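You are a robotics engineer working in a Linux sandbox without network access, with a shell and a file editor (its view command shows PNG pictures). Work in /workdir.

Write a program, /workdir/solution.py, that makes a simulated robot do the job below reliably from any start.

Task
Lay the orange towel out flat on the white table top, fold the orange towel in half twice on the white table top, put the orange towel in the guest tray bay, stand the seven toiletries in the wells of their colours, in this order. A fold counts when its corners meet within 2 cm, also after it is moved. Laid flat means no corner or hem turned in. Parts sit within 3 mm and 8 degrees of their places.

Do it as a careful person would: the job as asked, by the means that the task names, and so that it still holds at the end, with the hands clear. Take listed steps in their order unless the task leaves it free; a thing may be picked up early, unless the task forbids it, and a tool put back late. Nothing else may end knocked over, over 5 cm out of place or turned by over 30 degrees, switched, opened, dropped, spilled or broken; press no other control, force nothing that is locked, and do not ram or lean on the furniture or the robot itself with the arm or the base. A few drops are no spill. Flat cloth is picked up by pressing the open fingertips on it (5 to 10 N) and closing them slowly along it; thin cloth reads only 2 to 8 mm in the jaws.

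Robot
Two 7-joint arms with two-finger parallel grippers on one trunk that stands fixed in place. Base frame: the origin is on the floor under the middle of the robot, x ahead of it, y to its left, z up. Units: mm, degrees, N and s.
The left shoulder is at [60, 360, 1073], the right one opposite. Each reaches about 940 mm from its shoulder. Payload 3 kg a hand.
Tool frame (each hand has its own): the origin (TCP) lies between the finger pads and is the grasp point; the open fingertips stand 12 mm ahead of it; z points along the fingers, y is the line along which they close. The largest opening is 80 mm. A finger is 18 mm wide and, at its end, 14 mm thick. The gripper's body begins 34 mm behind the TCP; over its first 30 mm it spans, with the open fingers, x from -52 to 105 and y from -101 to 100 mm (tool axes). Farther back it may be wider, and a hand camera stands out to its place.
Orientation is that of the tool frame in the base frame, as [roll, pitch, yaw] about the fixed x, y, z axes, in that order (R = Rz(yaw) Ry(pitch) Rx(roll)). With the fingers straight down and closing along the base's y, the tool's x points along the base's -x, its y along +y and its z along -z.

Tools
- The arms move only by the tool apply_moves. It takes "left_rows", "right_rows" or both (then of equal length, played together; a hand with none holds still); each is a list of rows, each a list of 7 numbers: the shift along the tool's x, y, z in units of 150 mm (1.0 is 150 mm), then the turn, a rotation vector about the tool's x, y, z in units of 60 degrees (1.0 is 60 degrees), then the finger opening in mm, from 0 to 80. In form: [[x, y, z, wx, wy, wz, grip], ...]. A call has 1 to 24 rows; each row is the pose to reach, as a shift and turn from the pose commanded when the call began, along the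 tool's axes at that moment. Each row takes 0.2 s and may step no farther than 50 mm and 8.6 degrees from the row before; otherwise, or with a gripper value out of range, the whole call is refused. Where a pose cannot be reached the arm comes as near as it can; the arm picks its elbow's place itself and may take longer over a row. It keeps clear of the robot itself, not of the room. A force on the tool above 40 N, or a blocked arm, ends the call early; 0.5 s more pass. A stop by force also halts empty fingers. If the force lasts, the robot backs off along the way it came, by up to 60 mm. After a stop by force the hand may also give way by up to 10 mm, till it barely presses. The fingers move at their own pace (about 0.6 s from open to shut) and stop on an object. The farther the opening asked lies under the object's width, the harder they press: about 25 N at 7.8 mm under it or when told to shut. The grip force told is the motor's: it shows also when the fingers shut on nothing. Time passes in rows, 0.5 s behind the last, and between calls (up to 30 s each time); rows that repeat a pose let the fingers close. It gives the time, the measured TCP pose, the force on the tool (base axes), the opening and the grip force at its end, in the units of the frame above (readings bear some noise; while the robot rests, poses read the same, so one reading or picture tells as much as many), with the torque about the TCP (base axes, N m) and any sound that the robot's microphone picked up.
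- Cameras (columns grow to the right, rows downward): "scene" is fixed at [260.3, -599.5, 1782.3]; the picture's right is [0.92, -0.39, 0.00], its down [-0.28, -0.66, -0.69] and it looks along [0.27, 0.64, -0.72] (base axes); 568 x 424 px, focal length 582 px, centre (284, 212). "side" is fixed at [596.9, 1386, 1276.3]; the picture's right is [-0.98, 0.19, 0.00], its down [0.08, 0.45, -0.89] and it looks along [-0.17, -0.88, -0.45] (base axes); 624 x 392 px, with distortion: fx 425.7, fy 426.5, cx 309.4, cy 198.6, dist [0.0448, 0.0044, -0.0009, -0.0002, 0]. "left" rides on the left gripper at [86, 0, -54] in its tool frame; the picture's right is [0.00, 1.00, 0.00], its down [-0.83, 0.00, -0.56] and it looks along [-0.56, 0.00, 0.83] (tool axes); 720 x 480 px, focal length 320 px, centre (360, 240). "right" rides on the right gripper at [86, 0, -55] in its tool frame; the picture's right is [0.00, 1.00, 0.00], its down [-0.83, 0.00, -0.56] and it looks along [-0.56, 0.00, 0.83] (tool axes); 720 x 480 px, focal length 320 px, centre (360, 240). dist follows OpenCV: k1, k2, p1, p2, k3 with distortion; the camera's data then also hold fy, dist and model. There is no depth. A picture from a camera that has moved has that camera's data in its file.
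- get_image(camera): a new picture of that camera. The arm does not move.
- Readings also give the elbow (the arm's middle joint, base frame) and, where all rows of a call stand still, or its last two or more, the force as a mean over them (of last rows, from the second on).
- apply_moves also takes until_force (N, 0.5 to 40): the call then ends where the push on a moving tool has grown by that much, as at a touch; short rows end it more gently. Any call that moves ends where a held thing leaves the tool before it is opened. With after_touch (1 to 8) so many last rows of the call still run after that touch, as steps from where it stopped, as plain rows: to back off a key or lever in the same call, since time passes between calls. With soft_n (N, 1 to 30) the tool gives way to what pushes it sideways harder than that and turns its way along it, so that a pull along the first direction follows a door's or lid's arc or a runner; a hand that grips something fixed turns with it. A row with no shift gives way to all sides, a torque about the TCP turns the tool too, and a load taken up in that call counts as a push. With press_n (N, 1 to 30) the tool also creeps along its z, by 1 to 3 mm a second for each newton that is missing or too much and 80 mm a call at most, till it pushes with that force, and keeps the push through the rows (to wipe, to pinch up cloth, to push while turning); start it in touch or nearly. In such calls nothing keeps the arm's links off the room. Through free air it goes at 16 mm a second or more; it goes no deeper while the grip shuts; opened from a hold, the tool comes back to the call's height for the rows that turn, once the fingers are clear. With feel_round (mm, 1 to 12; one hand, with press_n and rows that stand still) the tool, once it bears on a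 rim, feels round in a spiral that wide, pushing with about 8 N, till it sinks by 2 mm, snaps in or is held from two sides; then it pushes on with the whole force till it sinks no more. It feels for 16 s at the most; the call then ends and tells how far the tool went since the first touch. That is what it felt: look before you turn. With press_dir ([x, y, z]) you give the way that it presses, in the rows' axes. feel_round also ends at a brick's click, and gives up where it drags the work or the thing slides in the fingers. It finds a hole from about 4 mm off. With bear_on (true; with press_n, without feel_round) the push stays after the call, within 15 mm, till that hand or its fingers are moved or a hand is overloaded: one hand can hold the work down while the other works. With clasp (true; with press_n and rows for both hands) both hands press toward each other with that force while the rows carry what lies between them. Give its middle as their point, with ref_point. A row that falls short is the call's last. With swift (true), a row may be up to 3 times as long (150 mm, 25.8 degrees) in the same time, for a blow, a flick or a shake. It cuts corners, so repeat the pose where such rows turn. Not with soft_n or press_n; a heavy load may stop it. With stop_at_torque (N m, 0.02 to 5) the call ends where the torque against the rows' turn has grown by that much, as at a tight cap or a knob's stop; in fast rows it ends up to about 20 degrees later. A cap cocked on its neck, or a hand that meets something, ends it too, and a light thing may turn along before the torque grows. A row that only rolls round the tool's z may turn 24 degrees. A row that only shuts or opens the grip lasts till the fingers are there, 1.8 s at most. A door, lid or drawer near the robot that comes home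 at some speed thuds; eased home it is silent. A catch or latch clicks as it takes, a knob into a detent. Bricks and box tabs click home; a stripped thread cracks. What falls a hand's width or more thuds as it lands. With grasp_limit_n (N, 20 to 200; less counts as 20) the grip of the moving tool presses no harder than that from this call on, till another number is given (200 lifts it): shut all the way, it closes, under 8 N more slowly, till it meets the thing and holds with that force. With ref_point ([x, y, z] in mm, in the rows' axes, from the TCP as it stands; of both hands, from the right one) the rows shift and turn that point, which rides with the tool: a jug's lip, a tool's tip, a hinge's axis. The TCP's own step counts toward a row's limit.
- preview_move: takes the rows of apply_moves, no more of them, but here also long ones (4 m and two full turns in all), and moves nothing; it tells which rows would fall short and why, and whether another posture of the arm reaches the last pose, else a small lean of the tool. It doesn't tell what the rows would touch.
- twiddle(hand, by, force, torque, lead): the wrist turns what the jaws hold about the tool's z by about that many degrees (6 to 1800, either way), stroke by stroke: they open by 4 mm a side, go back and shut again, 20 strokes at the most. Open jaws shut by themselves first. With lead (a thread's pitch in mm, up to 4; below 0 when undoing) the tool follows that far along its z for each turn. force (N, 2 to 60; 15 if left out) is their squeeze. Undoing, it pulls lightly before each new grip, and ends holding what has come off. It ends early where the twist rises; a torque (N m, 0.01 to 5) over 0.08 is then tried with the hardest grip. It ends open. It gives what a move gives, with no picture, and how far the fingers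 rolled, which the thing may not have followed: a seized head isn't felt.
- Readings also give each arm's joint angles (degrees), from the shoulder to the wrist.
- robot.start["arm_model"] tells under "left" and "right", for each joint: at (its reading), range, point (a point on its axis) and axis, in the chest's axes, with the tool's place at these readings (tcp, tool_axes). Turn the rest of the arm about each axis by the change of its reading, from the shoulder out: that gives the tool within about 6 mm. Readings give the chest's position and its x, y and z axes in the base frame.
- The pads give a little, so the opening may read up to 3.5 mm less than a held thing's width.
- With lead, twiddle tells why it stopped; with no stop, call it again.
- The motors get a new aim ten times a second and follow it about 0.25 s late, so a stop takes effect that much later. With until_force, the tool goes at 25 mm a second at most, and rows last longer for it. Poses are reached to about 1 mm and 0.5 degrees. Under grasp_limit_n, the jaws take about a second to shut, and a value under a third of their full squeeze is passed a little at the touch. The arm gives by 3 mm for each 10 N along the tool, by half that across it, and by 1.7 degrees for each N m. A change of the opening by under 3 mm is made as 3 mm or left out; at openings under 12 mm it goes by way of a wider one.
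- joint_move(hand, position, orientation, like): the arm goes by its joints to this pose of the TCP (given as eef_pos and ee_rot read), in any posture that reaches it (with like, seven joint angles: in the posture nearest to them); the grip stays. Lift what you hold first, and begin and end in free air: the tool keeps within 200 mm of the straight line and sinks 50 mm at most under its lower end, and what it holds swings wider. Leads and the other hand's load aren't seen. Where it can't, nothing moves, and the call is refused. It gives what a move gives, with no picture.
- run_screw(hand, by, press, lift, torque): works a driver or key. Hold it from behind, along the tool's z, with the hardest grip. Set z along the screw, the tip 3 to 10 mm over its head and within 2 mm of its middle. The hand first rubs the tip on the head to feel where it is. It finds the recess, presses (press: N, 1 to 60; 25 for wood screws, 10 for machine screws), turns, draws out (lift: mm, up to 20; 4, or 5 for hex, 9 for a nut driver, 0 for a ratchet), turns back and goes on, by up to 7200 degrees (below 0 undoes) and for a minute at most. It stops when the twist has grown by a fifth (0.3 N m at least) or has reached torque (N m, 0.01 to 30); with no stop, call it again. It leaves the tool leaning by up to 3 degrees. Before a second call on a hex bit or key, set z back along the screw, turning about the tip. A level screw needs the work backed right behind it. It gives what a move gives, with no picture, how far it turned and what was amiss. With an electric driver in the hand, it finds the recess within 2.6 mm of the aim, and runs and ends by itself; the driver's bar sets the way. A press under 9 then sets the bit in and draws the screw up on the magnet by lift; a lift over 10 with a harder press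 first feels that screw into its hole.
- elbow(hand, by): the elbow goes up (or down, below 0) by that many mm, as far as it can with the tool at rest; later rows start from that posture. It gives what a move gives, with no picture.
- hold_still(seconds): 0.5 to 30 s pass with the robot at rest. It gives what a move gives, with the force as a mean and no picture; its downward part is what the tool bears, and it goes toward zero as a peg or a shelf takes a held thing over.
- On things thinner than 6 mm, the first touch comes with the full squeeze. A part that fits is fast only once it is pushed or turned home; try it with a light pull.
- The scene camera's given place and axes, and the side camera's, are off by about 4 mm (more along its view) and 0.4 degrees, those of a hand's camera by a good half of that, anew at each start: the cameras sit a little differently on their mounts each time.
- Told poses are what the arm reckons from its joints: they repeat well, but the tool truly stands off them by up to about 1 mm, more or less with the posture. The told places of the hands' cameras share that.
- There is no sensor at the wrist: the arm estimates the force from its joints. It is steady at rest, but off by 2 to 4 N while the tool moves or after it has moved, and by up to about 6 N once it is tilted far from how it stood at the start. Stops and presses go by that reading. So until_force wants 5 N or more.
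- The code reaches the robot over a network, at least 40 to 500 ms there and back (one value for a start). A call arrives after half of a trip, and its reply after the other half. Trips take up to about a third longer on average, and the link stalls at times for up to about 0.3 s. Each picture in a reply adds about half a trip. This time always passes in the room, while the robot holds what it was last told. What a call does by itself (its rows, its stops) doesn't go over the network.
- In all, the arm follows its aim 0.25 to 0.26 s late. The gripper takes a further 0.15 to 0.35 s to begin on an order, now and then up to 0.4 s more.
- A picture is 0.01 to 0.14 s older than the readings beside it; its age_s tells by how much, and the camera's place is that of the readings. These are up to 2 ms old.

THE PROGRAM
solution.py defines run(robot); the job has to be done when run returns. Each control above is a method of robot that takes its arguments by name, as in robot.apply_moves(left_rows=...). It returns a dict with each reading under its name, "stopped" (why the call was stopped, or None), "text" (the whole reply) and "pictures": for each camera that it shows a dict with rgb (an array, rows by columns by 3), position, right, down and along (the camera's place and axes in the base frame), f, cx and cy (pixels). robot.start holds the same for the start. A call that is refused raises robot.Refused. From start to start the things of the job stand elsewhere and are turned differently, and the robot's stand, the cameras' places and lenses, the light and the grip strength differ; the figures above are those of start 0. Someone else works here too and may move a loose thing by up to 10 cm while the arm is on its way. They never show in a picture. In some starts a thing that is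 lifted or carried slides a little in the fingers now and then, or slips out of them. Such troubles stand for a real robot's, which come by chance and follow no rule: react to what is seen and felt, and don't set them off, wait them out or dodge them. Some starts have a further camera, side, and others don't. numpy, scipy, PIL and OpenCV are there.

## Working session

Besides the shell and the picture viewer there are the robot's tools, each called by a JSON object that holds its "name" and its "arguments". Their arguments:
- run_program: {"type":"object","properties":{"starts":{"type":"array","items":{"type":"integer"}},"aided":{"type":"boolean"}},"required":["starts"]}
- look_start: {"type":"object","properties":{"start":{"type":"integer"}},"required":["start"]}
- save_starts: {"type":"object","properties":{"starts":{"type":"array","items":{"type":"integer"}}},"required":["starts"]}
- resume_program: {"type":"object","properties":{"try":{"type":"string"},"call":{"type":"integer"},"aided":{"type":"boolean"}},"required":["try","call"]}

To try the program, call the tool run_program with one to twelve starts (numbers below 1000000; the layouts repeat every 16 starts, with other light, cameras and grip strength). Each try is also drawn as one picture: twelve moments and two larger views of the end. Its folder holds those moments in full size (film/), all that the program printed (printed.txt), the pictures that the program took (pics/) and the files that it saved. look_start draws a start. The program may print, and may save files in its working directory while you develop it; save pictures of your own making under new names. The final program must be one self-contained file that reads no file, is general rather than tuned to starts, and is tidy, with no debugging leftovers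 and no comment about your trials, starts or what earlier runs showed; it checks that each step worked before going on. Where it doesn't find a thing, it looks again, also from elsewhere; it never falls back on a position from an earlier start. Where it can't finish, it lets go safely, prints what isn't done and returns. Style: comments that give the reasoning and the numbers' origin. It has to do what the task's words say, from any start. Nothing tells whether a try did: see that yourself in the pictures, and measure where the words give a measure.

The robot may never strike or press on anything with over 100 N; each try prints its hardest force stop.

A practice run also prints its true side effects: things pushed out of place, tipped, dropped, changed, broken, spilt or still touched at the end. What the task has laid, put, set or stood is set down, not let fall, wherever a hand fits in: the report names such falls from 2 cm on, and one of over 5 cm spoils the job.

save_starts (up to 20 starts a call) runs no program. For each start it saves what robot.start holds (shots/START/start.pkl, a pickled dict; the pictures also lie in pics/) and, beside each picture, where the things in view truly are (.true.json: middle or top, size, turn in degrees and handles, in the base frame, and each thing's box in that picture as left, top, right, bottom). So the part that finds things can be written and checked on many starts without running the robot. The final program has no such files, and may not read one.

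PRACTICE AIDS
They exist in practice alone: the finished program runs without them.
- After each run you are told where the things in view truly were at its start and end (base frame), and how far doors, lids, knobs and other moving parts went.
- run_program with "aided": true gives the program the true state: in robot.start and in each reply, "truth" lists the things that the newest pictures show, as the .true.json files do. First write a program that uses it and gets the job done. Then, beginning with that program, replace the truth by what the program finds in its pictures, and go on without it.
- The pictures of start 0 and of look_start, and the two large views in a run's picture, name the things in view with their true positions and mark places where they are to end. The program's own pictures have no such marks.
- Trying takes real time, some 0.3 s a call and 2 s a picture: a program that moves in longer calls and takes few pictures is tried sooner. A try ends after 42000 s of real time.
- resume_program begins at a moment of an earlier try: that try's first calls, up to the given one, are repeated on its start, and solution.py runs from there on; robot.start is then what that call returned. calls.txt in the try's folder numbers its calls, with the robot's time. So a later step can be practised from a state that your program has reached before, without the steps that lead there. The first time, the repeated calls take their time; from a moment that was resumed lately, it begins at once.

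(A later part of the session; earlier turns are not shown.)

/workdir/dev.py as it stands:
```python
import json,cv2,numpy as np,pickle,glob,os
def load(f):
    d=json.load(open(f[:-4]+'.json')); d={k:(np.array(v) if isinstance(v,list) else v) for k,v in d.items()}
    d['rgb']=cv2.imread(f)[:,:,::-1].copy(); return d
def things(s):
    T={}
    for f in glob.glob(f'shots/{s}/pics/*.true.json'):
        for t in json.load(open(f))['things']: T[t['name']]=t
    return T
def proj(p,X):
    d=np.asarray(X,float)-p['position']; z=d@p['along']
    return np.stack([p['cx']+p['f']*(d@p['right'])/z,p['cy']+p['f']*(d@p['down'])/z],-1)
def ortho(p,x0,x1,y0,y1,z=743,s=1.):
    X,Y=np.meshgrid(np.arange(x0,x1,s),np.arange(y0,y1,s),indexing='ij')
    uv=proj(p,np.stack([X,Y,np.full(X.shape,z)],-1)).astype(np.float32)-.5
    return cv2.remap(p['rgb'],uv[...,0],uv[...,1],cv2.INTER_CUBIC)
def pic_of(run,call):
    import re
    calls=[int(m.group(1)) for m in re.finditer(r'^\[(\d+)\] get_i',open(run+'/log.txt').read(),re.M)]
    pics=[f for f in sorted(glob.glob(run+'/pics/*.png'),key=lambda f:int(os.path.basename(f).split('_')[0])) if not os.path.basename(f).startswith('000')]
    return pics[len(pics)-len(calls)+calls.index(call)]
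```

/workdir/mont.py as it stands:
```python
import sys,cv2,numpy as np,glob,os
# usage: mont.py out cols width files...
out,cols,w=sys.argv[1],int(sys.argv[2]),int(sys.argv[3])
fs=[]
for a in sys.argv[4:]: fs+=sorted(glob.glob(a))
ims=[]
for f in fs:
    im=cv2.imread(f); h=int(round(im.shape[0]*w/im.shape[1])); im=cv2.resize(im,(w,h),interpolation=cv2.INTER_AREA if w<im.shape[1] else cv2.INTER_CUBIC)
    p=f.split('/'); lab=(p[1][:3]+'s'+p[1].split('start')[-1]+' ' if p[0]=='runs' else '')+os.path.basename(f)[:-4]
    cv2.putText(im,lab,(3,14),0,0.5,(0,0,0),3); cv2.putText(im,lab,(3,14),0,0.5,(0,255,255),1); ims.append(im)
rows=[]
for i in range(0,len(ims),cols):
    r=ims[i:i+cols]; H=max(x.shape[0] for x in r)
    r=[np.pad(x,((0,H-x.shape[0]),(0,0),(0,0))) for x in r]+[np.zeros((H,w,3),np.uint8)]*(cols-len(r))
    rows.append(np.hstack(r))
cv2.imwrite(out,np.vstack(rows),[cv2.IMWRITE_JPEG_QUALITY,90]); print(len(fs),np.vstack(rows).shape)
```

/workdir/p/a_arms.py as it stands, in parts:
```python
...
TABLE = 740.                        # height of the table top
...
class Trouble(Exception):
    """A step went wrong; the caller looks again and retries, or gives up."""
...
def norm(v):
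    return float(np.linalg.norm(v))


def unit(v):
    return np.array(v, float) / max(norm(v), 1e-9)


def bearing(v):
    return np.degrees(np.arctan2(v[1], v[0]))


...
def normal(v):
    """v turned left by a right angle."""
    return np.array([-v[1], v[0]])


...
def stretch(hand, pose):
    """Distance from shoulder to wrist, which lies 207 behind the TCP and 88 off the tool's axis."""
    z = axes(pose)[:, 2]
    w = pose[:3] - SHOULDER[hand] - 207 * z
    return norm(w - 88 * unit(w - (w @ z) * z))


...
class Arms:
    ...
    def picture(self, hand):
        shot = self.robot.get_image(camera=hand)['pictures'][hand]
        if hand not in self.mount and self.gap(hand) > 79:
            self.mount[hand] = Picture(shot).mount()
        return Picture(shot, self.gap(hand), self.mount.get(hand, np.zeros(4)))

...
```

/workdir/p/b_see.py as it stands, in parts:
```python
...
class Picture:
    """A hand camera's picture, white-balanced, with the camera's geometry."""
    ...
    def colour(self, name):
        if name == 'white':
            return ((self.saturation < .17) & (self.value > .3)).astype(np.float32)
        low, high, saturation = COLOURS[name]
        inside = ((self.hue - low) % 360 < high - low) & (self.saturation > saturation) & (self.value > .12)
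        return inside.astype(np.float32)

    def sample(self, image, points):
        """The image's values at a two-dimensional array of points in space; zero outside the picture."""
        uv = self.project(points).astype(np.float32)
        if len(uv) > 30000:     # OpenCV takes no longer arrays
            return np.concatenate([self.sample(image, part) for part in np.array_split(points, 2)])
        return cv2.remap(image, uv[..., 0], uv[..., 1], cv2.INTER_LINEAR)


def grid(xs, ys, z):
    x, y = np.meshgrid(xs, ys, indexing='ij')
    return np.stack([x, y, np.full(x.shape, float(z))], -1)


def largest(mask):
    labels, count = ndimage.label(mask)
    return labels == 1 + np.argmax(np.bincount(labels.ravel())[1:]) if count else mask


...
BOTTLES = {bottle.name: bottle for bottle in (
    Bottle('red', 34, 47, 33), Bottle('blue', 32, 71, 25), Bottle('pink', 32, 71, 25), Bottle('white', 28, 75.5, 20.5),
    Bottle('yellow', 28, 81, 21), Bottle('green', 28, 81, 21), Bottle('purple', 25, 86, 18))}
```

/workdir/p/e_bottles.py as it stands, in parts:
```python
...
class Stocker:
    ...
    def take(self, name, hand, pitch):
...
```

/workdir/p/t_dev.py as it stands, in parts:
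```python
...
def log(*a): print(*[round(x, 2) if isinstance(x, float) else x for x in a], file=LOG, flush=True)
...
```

View /workdir/v/m.jpg

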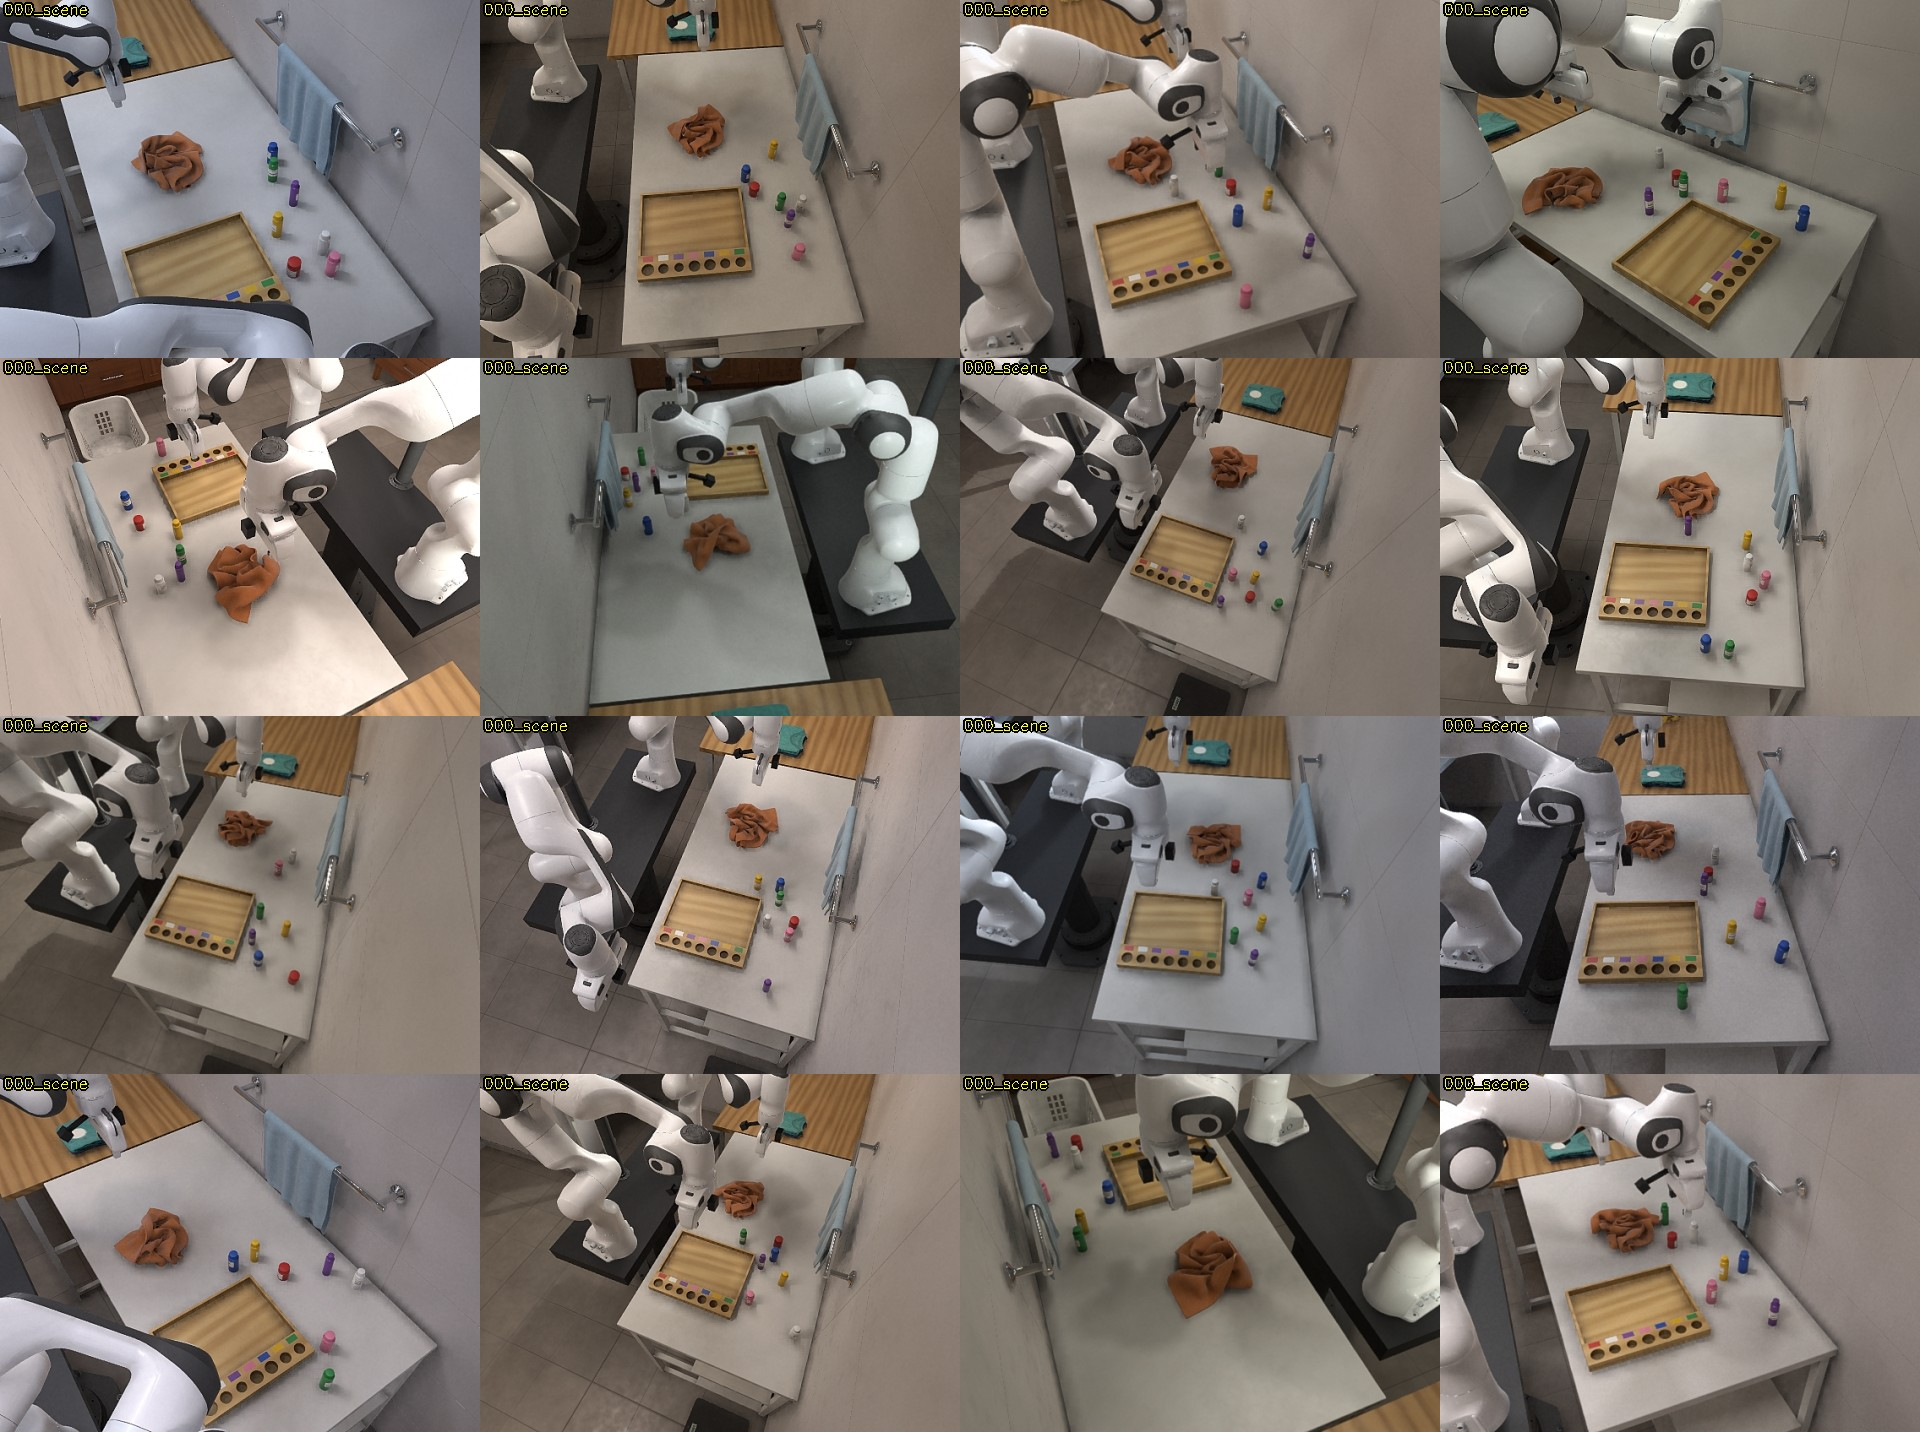

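```bash
cd /workdir && sed -n '/^def run/,$p' runs/004_start5/solution.py; echo ----; sed -n '/^def run/,$p' runs/007_start5/solution.py; echo ----;  sed -n '/^def run/,$p' runs/009_start5/solution.py; echo ----;  sed -n '/^def run/,$p' runs/010_start5/solution.py; echo ----;  sed -n '/^def run/,$p' runs/018_start5/solution.py;  echo ----;  sed -n '/^def run/,$p' runs/017_start5/solution.py; python3 mont.py v/m.jpg 4 480 v/t_1_012_right.png v/t_1_026_left.png v/t_5_012_right.png v/t_5_026_left.png v/t_8_012_right.png v/t_8_026_left.png runs/007_start5/a.png runs/007_start5/b.png runs/009_start5/a.png runs/010_start5/a.png runs/010_start5/b.png
```

```text
def run(robot):
    b = Bot(robot)
    tw = truth(robot.start); tx, ty, _ = truth(robot.start, 'white table top')['top']
    c = np.array(tw['centre']); k = np.array(tw['own_corners'][2])
    u = unit((c - k)[:2]); q = k[:2] + 25 * u
    yaw = (ang(u) + 209) % 360 - 209       # camera on the side away from the heap
    if yaw > 90: yaw -= 180
    print('yaw', yaw)
    pinch(b, 'left', q, yaw)
    X = tx - 170
    b.go('left', ([*q, 900],), ([X, ty + 150, 1300], down(-90)))
    b.go('left', ([X, ty - 20, 1300],))
    b.call('hold_still', seconds=1.5)
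    b.pic('side')
    b.go('left', ([X, ty + 40, 1220],), ([X, ty + 500, 790],), ([X, ty + 530, 775],))
    r = look(b, 'right', X, ty + 130)
    b.pic('scene')
    k = np.array(truth(r)['own_corners'][0]); u = unit(b.p['left'][:2] - k[:2]); q = k[:2] + 25 * u
    pinch(b, 'right', q, ang(u))
    d = np.linalg.norm((b.p['left'] - b.p['right'])[:2]); print('dist', d)
    D = 490
    yl, yr = ty + 520, ty + 520 - D
    both(b, [([X, yl, 1050], down(-90))], [([X, yr, 1050], down(90))])
    b.pic('side'); b.pic('scene')
    both(b, [([tx + 0, yl, 1030],), ([tx - 30, yl, 980],), ([tx - 260, yl, 775],), ([tx - 280, yl, 762],)],
            [([tx + 0, yr, 1030],), ([tx - 30, yr, 980],), ([tx - 260, yr, 775],), ([tx - 280, yr, 762],)])
    both(b, [(None, None, 40), (None, None, 40), (None, None, 40), ([tx - 280, yl, 860],)], [(None, None, 40), (None, None, 40), (None, None, 40), ([tx - 280, yr, 860],)])
    b.go('right', ([400, -250, 1000], down(0)))
    look(b, 'left', tx - 130, ty + 270)
    b.pic('scene')
----
def run(robot):
    b = Bot(robot)
    tx, ty = 565, 40
    T = view(b, 'left', tx - 150, ty + 270, tx, ty, 'a')
    K = T.corners()
    A, B = max(((a, c) for a, c in itertools.combinations(K, 2) if 430 < np.linalg.norm(a['p'] - c['p']) < 510), key=lambda e: T.edge(e[0]['p'], e[1]['p']))
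    if A['p'][1] < B['p'][1]: A, B = B, A
    for h, k in (('left', A), ('right', B)):
        pinch(b, {h: (k['p'] + 35 * k['u'], yaw_for(h, k['p'], ang(k['u'])))}, w=50); b.pic(h)
    D = 425; Y = dict(left=ty + 280 + D / 2, right=ty + 280 - D / 2); S = dict(left=-1, right=1)
    def W(*pts): return {h: [dict(xy=(x, Y[h]), z=z, yaw=S[h] * yaw) for x, z, yaw in pts] for h in HANDS}
    b.move({h: [dict(z=900)] for h in HANDS})
    b.move(W((tx - 100, 1070, 90), (tx + 100, 1070, 90)))
    b.call('hold_still', seconds=1)
    b.pic('side'); b.pic('scene'); b.pic('left'); b.pic('right')
    b.move(W((tx + 90, 1020, 90), (tx + 40, 990, 90), (tx - 180, 790, 65), (tx - 225, 762, 45)), step=30)
    b.move({h: [dict(g=30)] * 3 + [dict(z=860)] for h in HANDS})
    b.go('right', dict(xy=(400, -150), z=1000, yaw=0))
    T = view(b, 'left', tx - 130, ty + 270, tx, ty, 'b')
    b.call('hold_still', seconds=.5)
----
def run(robot):
    b = Bot(robot)
    tx, ty = 565, 40
    K = np.array(truth(b.pic('left'))['own_corners'], float)[:, :2]
    hem(b, hem_spots(K[3], K[0], np.array([-1, 0])))
    D = 430; Y = dict(left=ty + 310 + D / 2, right=ty + 310 - D / 2); S = dict(left=-1, right=1)
    def W(*pts): return {h: [dict(xy=(x, Y[h]), z=z, yaw=S[h] * 90) for x, z in pts] for h in HANDS}
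    xn = 350
    b.move(W((480, 900), (xn - 10, 1060), (xn - 40, 1045)))
    b.pic('side')
    b.move(W((xn - 35, 1022), (xn + 10, 995), (xn + 245, 790), (xn + 270, 775)), step=30)
    b.move({h: [dict(g=25), dict(z=800), dict(z=860)] for h in HANDS})
    park(b)
    T = view(b, 'left', xn + 210, ty + 310, tx, ty, 'a')
    b.call('hold_still', seconds=.5)
----
def run(robot):
    b = Bot(robot)
    tx, ty = 565, 40
    K = corners(b)
    hem(b, hem_spots(K[2], K[1], np.array([1, 0])))
    K = corners(b)
    S = dict(left=-1, right=1); E = dict(left=K[3], right=K[0])
    def W(*pts): return {h: [dict(xy=(E[h][0] + x, E[h][1] + S[h] * 20), z=z, yaw=S[h] * 90) for x, z in pts] for h in HANDS}
    b.move(W((-270, 785), (-200, 850), (-140, 870)), step=30)
    K = corners(b); b.pic('right'); b.pic('side'); E = dict(left=K[3], right=K[0])
    b.move(W((-80, 835), (-35, 790), (-25, 778)), step=25)
    b.pic('left'); b.pic('right')
    b.move({h: [dict(g=25), dict(z=800), dict(z=860)] for h in HANDS})
    park(b)
    T = view(b, 'left', 620, ty + 310, tx, ty, 'a', H=380)
    b.call('hold_still', seconds=.5)
    # second fold
    K = T.truth[:, :2].astype(float)
    xs = T.c[T.c[:, 1] > K[3][1] - 30, 0]; xm = (xs.min() + xs.max()) / 2; print('xm', xm)
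    hem(b, {'left': (np.array([xm, (K[2][1] + K[3][1]) / 2 - 14]), 0)}, w=56, z=759)
    K = corners(b)
    ye = (K[0][1] + K[1][1]) / 2; y0 = b.P['left'][1]
    b.go('left', dict(xy=(xm, y0 - 20), z=790), dict(xy=(xm, y0 - 130), z=890), dict(xy=(xm, ye + 220), z=930), step=30)
    K = corners(b); b.pic('side'); ye = (K[0][1] + K[1][1]) / 2
    b.go('left', dict(xy=(xm, ye + 110), z=860), dict(xy=(xm, ye + 35), z=800), dict(xy=(xm, ye + 25), z=788), step=25)
    b.pic('left')
    b.go('left', dict(g=30), dict(z=810), dict(z=860))
    T = view(b, 'left', xm + 20, ye + 110, tx, ty, 'b', H=280)
    b.call('hold_still', seconds=.5)
----
def run(robot):
    b = Bot(robot)
    h = 'right'
    b.go(h, dict(xy=(556, 230), z=1040), dict(xy=(500, 100), z=1060, yaw=100), dict(yaw=0), step=30)
    P = np.array([0, 0, 0, -90, 0, -56, 80.]); P[:3] = np.array([500, 290, 1030]) - axes(P) @ [86, 0, -54]
    b.go('left', dict(xy=(500, 450), z=P[2], yaw=-90, lean=(0, -56)), P)
    b.pic('left')
    b.go('left', dict(xy=(450, 500), z=1000, yaw=0))
    bx, by = 440, -218 - (X0 - 556)
    b.go(h, dict(xy=(bx + 100, by), z=1070, yaw=90), step=30)
    b.pic('right')
    u = np.array([1., 0]); e = np.array([bx - 112 + IN, by, 746 + 22.])
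    th = lambda g: np.degrees(np.arcsin(DIFF / (max(g, GMIN) + 14)))
    P = tip_pose(e, u, 90, 13, th(20)); P[6] = 0
    b.go(h, dict(xy=(bx + 135, by), z=965), dict(xy=(bx + 100, by), z=925), dict(xy=(bx - 25, by), z=810), P, step=20)
    b.pic('right')
    b.go(h, *[tip_pose(e, u, 90, g, th(g)) for g in np.linspace(20, 68, 6)]); b.pic('right')
    b.go(h, dict(z=810), dict(z=860))
    r = look(b, h, bx + 30, by, 280)
    b.call('hold_still', seconds=.5)
X0, IN, DZ, w, DIFF, GMIN = 560, 54, -6, 70, 11.5, 36
----
def run(robot):
    b = Bot(robot)
    h = 'right'; u = np.array([0, 1.]); e = np.array([X0, 118 + IN, 754.]); yaw = 180
    th = lambda g: np.degrees(np.arcsin(DIFF / (max(g, GMIN) + 14)))
    b.go(h, *[tip_pose(e, u, yaw, w, th(w), dz) for dz in (80, 35, 15, 7, 3, 1, -1, -3, DZ)])
    for g0, g1 in ((w, 46), (46, 34), (34, 22)):
        b.go(h, *[tip_pose(e, u, yaw, g, th(g), DZ) for g in np.linspace(g0, g1, 5)[1:]])
        b.pic(h)
    P = tip_pose(e, u, yaw, 18, th(20), DZ); P[6] = 0
    b.go(h, P, P, P)
    b.pic(h)
    y0 = b.P[h][1]
    b.go(h, dict(xy=(X0, y0 + 10), z=800, lean=(0, 15)), dict(xy=(X0, y0 + 50), z=880, lean=(0, 10)), step=30)
    b.pic('right')
X0, IN, DZ, w, DIFF, GMIN = 560, 54, -6, 70, 11.5, 36
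11 (834, 1920, 3)
```

View /workdir/v/m.jpg

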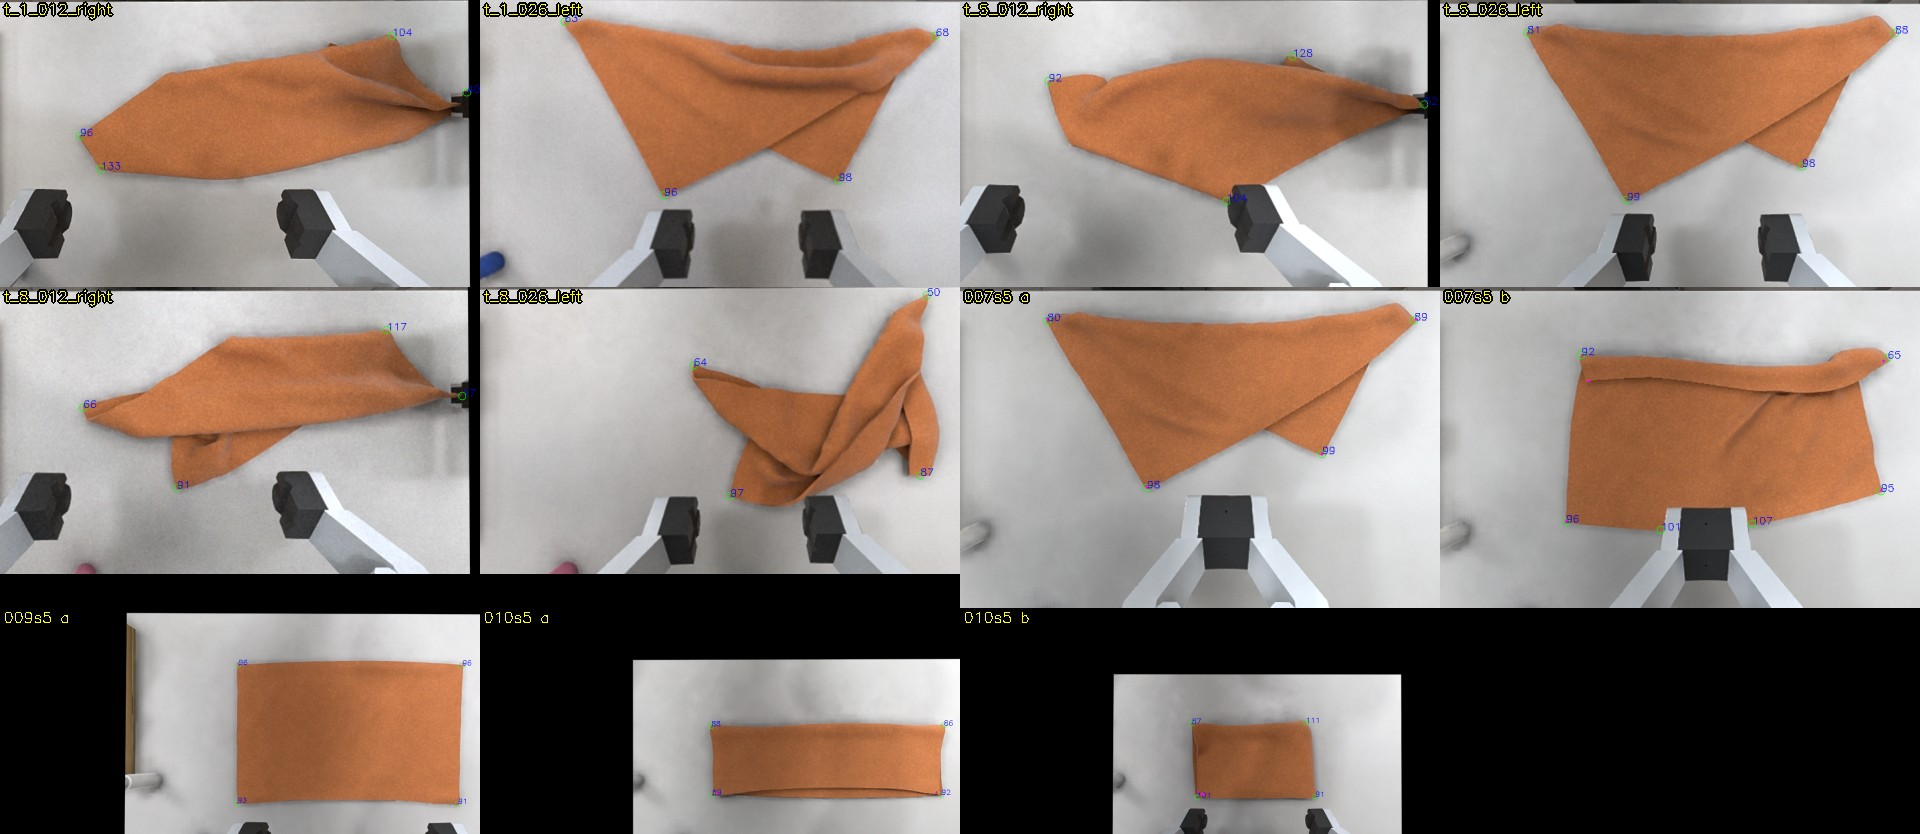

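```bash
cd /workdir && cat > ts1.py <<'E'
from dev import *
exec(open('p/a_arms.py').read()+open('p/b_see.py').read()+open('p/c_room.py').read())
W,L=295,477
for s in range(16):
    T=things(s); tx,ty=T['white table top']['top'][:2]
    B={n:np.array(t['centre'][:2]) for n,t in T.items() if n.split()[0] in BOTTLES and 'table' not in n and 'towel' not in n and 'centre' in t}
    near,left=tx-328,ty+598
    res=[]
    for x0 in np.arange(near+30,near+200,10):
        for y0 in np.arange(ty-145+35,left-30-L,10):
            pr=np.array([x0+W-12,y0+22,755,90,0,0,50]); pl=np.array([x0+12,y0+L-22,755,-90,0,0,50])
            sr,sl=stretch('right',pr),stretch('left',pl)
            pen=max(sr-695,0)+max(258-sl,0)
            bl=[n.split()[0] for n,p in B.items() if (p[0]<x0+W+50 and p[1]>y0-140) or (p[0]<x0+W+130 and p[1]>y0-55)]
            res.append((pen+30*len(bl)+abs(x0-near-60)/20+abs(left-80-L-y0)/20,x0-tx,y0-ty,round(sr),round(sl),bl))
    print(s,tx,ty,min(res)[1:],[(n[:3],*(p-[tx,ty]).astype(int).tolist()) for n,p in B.items() if p[1]-ty>-140],len(B))
E
python3 ts1.py
```

```text
0 565.0 340.0 (np.float64(-298.0), np.float64(-110.0), 705, 324, []) [('gre', 180, -50), ('blu', 210, 17)] 7
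1 665.0 -60.0 (np.float64(-268.0), np.float64(40.0), 640, 291, []) [('yel', 170, -14), ('blu', 63, -104)] 7
2 565.0 40.0 (np.float64(-268.0), np.float64(70.0), 638, 259, []) [('gre', 147, -34), ('whi', -18, -77), ('red', 154, -128)] 7
3 665.0 -60.0 (np.float64(-288.0), np.float64(70.0), 638, 280, []) [('gre', 61, -99), ('pur', -68, -74), ('whi', 141, 64), ('red', 95, -48)] 7
4 615.0 -10.0 (np.float64(-268.0), np.float64(60.0), 637, 268, ['purple']) [('gre', 80, -4), ('yel', 56, -101), ('pur', 105, 56), ('whi', 172, 69)] 7
5 565.0 40.0 (np.float64(-268.0), np.float64(70.0), 638, 259, []) [('blu', 167, 0), ('whi', 31, -99)] 7
6 665.0 -60.0 (np.float64(-268.0), np.float64(70.0), 655, 298, []) [('whi', 41, -74)] 7
7 665.0 40.0 (np.float64(-298.0), np.float64(70.0), 689, 312, []) [('yel', 165, -120), ('pur', -38, -74)] 7
8 615.0 -60.0 (np.float64(-288.0), np.float64(90.0), 609, 244, []) [('pin', 97, -4), ('whi', 139, 77)] 7
9 615.0 -10.0 (np.float64(-268.0), np.float64(50.0), 631, 264, []) [('gre', 103, -137), ('yel', 8, -91), ('blu', 91, -77)] 7
10 715.0 -60.0 (np.float64(-278.0), np.float64(60.0), 684, 332, []) [('blu', 174, -65), ('whi', 1, -114), ('red', 73, 2)] 7
11 615.0 -60.0 (np.float64(-268.0), np.float64(80.0), 620, 258, ['white']) [('pur', 65, -90), ('whi', 117, 77), ('red', 84, -20)] 7
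12 665.0 -60.0 (np.float64(-268.0), np.float64(60.0), 650, 295, []) [('yel', 92, -94), ('blu', 21, -87)] 7
13 565.0 -60.0 (np.float64(-218.0), np.float64(90.0), 625, 261, []) [('gre', -34, -96), ('blu', 109, -128), ('red', 106, -56)] 7
14 565.0 -10.0 (np.float64(-218.0), np.float64(40.0), 625, 261, []) [('gre', 195, -56), ('yel', 176, -116)] 7
15 615.0 90.0 (np.float64(-268.0), np.float64(40.0), 687, 307, ['green']) [('gre', 106, 92), ('whi', 158, -40), ('red', 84, -36)] 7
```

```bash
cd /workdir && cat > p/d_outline.py <<'E'

# ---------------------------------------------------------------- the towel as seen from above

WIDTH, LENGTH = 295., 477.      # of the flat towel, as measured in pictures
LAYER = 3.                      # its thickness

# `inward` halves the angle; `bend` is how far the outline strays from two straight sides.
Corner = collections.namedtuple('Corner', 'point angle inward bend')


class Outline:
    """The towel in one picture, drawn on a level plane with a 1 mm grid."""

    def __init__(self, picture, room, z=TABLE + LAYER):
        self.origin = np.array([room.near - 40, room.right])
        points = grid(np.arange(self.origin[0], room.far), np.arange(room.right, room.left + 10), z)
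        self.rgb, seen = picture.sample(picture.rgb, points), picture.sample(picture.clear, points) > .99
        orange = ndimage.binary_opening((picture.sample(picture.colour('towel'), points) > .5) & seen, iterations=2)
        self.mask = ndimage.binary_fill_holes(largest(orange))
        self.area = self.mask.sum() / (WIDTH * LENGTH)      # as a share of the flat towel's
        if self.area < .02:
            raise Trouble('the towel is not in view')
        self.points = points[self.mask][:, :2]
        self.centre = self.points.mean(0)
        self.unseen = ndimage.binary_dilation(~seen, iterations=4)
        self.whole = not np.any(self.mask & self.unseen)
        # The contour runs anticlockwise in steps of 1 mm.
        line = max(cv2.findContours(self.mask.astype(np.uint8), cv2.RETR_EXTERNAL, cv2.CHAIN_APPROX_NONE)[0], key=len)
        line = ndimage.gaussian_filter1d(line[:, 0, ::-1].astype(float), 1.2, axis=0, mode='wrap')
        line = line if cv2.contourArea(line.astype(np.float32), True) > 0 else line[::-1]
        run = np.cumsum(np.linalg.norm(line - np.roll(line, 1, axis=0), axis=1))
        self.contour = self.origin + np.stack([np.interp(np.arange(run[-1]), run, v, period=run[-1]) for v in line.T], 1)
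        self.corners = self.find_corners()

    def at(self, image, xy):
        return ndimage.map_coordinates(image, np.moveaxis(xy - self.origin, -1, 0), order=1, mode='nearest')

    def find_corners(self, arm=32):
        back, ahead = (np.roll(self.contour, by, axis=0) - self.contour for by in (arm, -arm))
        angles = (bearing(back.T) - bearing(ahead.T)) % 360
        corners = []
        for i in np.nonzero((angles == ndimage.minimum_filter1d(angles, 41, mode='wrap')) & (angles < 130))[0]:
            if self.at(self.unseen, self.contour[i:i + 1])[0]:
                continue
            # Blur rounds the tip, so the corner is taken where its two sides would meet.
            sides = [self.contour.take(i + way * np.arange(6, arm + 6), axis=0, mode='wrap') for way in (-1, 1)]
            a, b = (unit(side[-8:].mean(0) - side[:8].mean(0)) for side in sides)
            bend = max(np.ptp(side @ normal(u)) for side, u in zip(sides, (a, b)))
            point = np.linalg.lstsq([normal(a), normal(b)], [sides[0].mean(0) @ normal(a), sides[1].mean(0) @ normal(b)])[0]
            if norm(point - self.contour[i]) > 6:
                point, bend = self.contour[i], bend + 3
            corners.append(Corner(point, (bearing(a) - bearing(b)) % 360, unit(a + b), bend))
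        return corners

    def edge(self, start, end):
        """The share of the way between two points along which a hem or its shadow shows."""
        along = unit(end - start)
        offsets = grid(np.arange(20, norm(end - start) - 20), np.arange(-30, 31.), 0)
        light = self.at(self.rgb[..., 0] + self.rgb[..., 2], start + offsets[..., :2] @ np.array([along, normal(along)]))
        steps = np.abs(ndimage.gaussian_filter(np.log(light + .02), (5, 1.2), order=(0, 1)))[::4]
        best = np.zeros(steps.shape[1])
        for row in np.minimum(steps / .03, 1):      # the best path that strays by 1 mm in 4 at most
            best = ndimage.maximum_filter1d(best, 3) + row
        return best.max() / len(steps)
E
cat >> dev.py <<'E'
def draw(o,pts=(),label=''):
    im=np.ascontiguousarray(np.clip(o.rgb*200,0,255).astype(np.uint8)[...,::-1])
    f=lambda p: tuple((np.array(p[:2])-o.origin)[::-1].round().astype(int).tolist())
    for k in o.corners:
        cv2.circle(im,f(k.point),6,(0,255,0),1); cv2.putText(im,'%.0f/%.1f'%(k.angle,k.bend),f(k.point),0,.5,(255,0,0))
    for q in pts: cv2.circle(im,f(q),2,(255,0,255),-1)
    return im
E
cat > tt1.py <<'E'
from dev import *
import types
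exec(open('p/a_arms.py').read()+open('p/b_see.py').read()+open('p/c_room.py').read()+open('p/d_outline.py').read())
ims=[]
for s in range(16):
    run=f'runs/026_start{32+s}' if s<12 else f'runs/029_start{32+s}'
    T=things(s); tx,ty=T['white table top']['top'][:2]
    room=types.SimpleNamespace(near=tx-328,far=tx+328,left=ty+598,right=ty-598)
    f=[f for f in sorted(glob.glob(run+'/pics/*left.png')) if '000_' not in f][0]
    o=Outline(Picture(load(f)),room)
    K=np.array(T['orange towel']['own_corners'])
    print(s,round(o.area,2),o.whole,[(round(k.angle),round(k.bend,1),round(norm(k.point-o.centre)),round(min(np.linalg.norm(K[:,:2]-k.point,axis=1)))) for k in o.corners])
    im=draw(o,K); c=(o.centre-o.origin).astype(int); im=np.pad(im,((200,200),(200,200),(0,0)))[c[0]:c[0]+400,c[1]:c[1]+400]; ims.append(im)
cv2.imwrite('v/m.jpg',np.vstack([np.hstack(ims[i:i+4]) for i in range(0,16,4)]))
E
python3 tt1.py
```

```text
0 0.27 True [(112, np.float64(7.9), 119, 51), (124, np.float64(8.9), 131, 37), (110, np.float64(8.7), 105, 122), (83, np.float64(1.0), 144, 6), (94, np.float64(2.6), 129, 87)]
1 0.23 False [(118, np.float64(5.3), 125, 45), (131, np.float64(1.0), 107, 41), (99, np.float64(5.8), 103, 125), (86, np.float64(0.7), 152, 2), (121, np.float64(2.3), 116, 46), (84, np.float64(2.2), 131, 101)]
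2 0.25 True [(92, np.float64(9.7), 101, 134), (83, np.float64(1.1), 149, 4), (94, np.float64(2.3), 131, 98)]
3 0.3 True [(101, np.float64(0.9), 151, 1), (117, np.float64(4.5), 118, 44), (125, np.float64(8.6), 134, 38), (87, np.float64(6.3), 114, 126), (84, np.float64(1.3), 150, 3)]
4 0.28 False [(73, np.float64(9.5), 130, 8), (108, np.float64(3.6), 129, 67), (127, np.float64(8.5), 127, 41), (112, np.float64(9.8), 103, 101), (80, np.float64(6.0), 118, 130), (83, np.float64(1.0), 154, 4)]
5 0.24 True [(129, np.float64(2.2), 115, 4), (108, np.float64(8.4), 104, 59), (113, np.float64(5.4), 118, 43), (102, np.float64(6.4), 109, 84), (88, np.float64(8.6), 114, 143), (61, np.float64(5.8), 147, 6), (98, np.float64(1.6), 139, 67)]
6 0.34 False [(91, np.float64(1.1), 167, 3), (99, np.float64(8.8), 123, 55), (122, np.float64(8.9), 143, 34), (74, np.float64(8.7), 126, 121), (84, np.float64(1.5), 154, 9)]
7 0.25 False [(65, np.float64(7.5), 126, 10), (57, np.float64(11.0), 133, 30), (75, np.float64(6.5), 117, 110), (94, np.float64(7.4), 115, 127), (86, np.float64(0.7), 141, 5), (98, np.float64(2.9), 126, 83)]
8 0.29 True [(101, np.float64(6.2), 112, 27), (114, np.float64(4.4), 125, 67), (134, np.float64(9.2), 126, 40), (84, np.float64(11.7), 114, 94), (59, np.float64(5.8), 158, 1), (93, np.float64(1.0), 152, 3)]
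9 0.28 True [(112, np.float64(4.5), 120, 54), (122, np.float64(10.0), 128, 36), (105, np.float64(5.3), 108, 141), (83, np.float64(1.7), 150, 4), (102, np.float64(1.5), 141, 53)]
10 0.15 False [(86, np.float64(1.5), 141, 7), (97, np.float64(1.3), 110, 67)]
11 0.33 True [(91, np.float64(1.1), 161, 2), (106, np.float64(1.4), 111, 44), (123, np.float64(11.0), 142, 46), (107, np.float64(4.3), 121, 147), (117, np.float64(5.0), 134, 111), (85, np.float64(1.3), 143, 3)]
12 0.26 True [(110, np.float64(3.6), 123, 13), (127, np.float64(9.1), 121, 41), (92, np.float64(1.1), 149, 2), (86, np.float64(1.6), 137, 115)]
13 0.28 True [(68, np.float64(9.4), 137, 12), (86, np.float64(11.7), 105, 44), (130, np.float64(10.1), 128, 51), (86, np.float64(8.7), 112, 122), (79, np.float64(1.8), 158, 2)]
14 0.28 True [(137, np.float64(10.9), 134, 36), (100, np.float64(6.4), 107, 131), (86, np.float64(1.4), 156, 1), (90, np.float64(1.9), 134, 76)]
15 0.28 True [(58, np.float64(5.2), 126, 5), (98, np.float64(6.7), 115, 51), (115, np.float64(9.3), 126, 29), (100, np.float64(7.6), 101, 139), (75, np.float64(8.7), 123, 112), (85, np.float64(1.4), 144, 2)]
```

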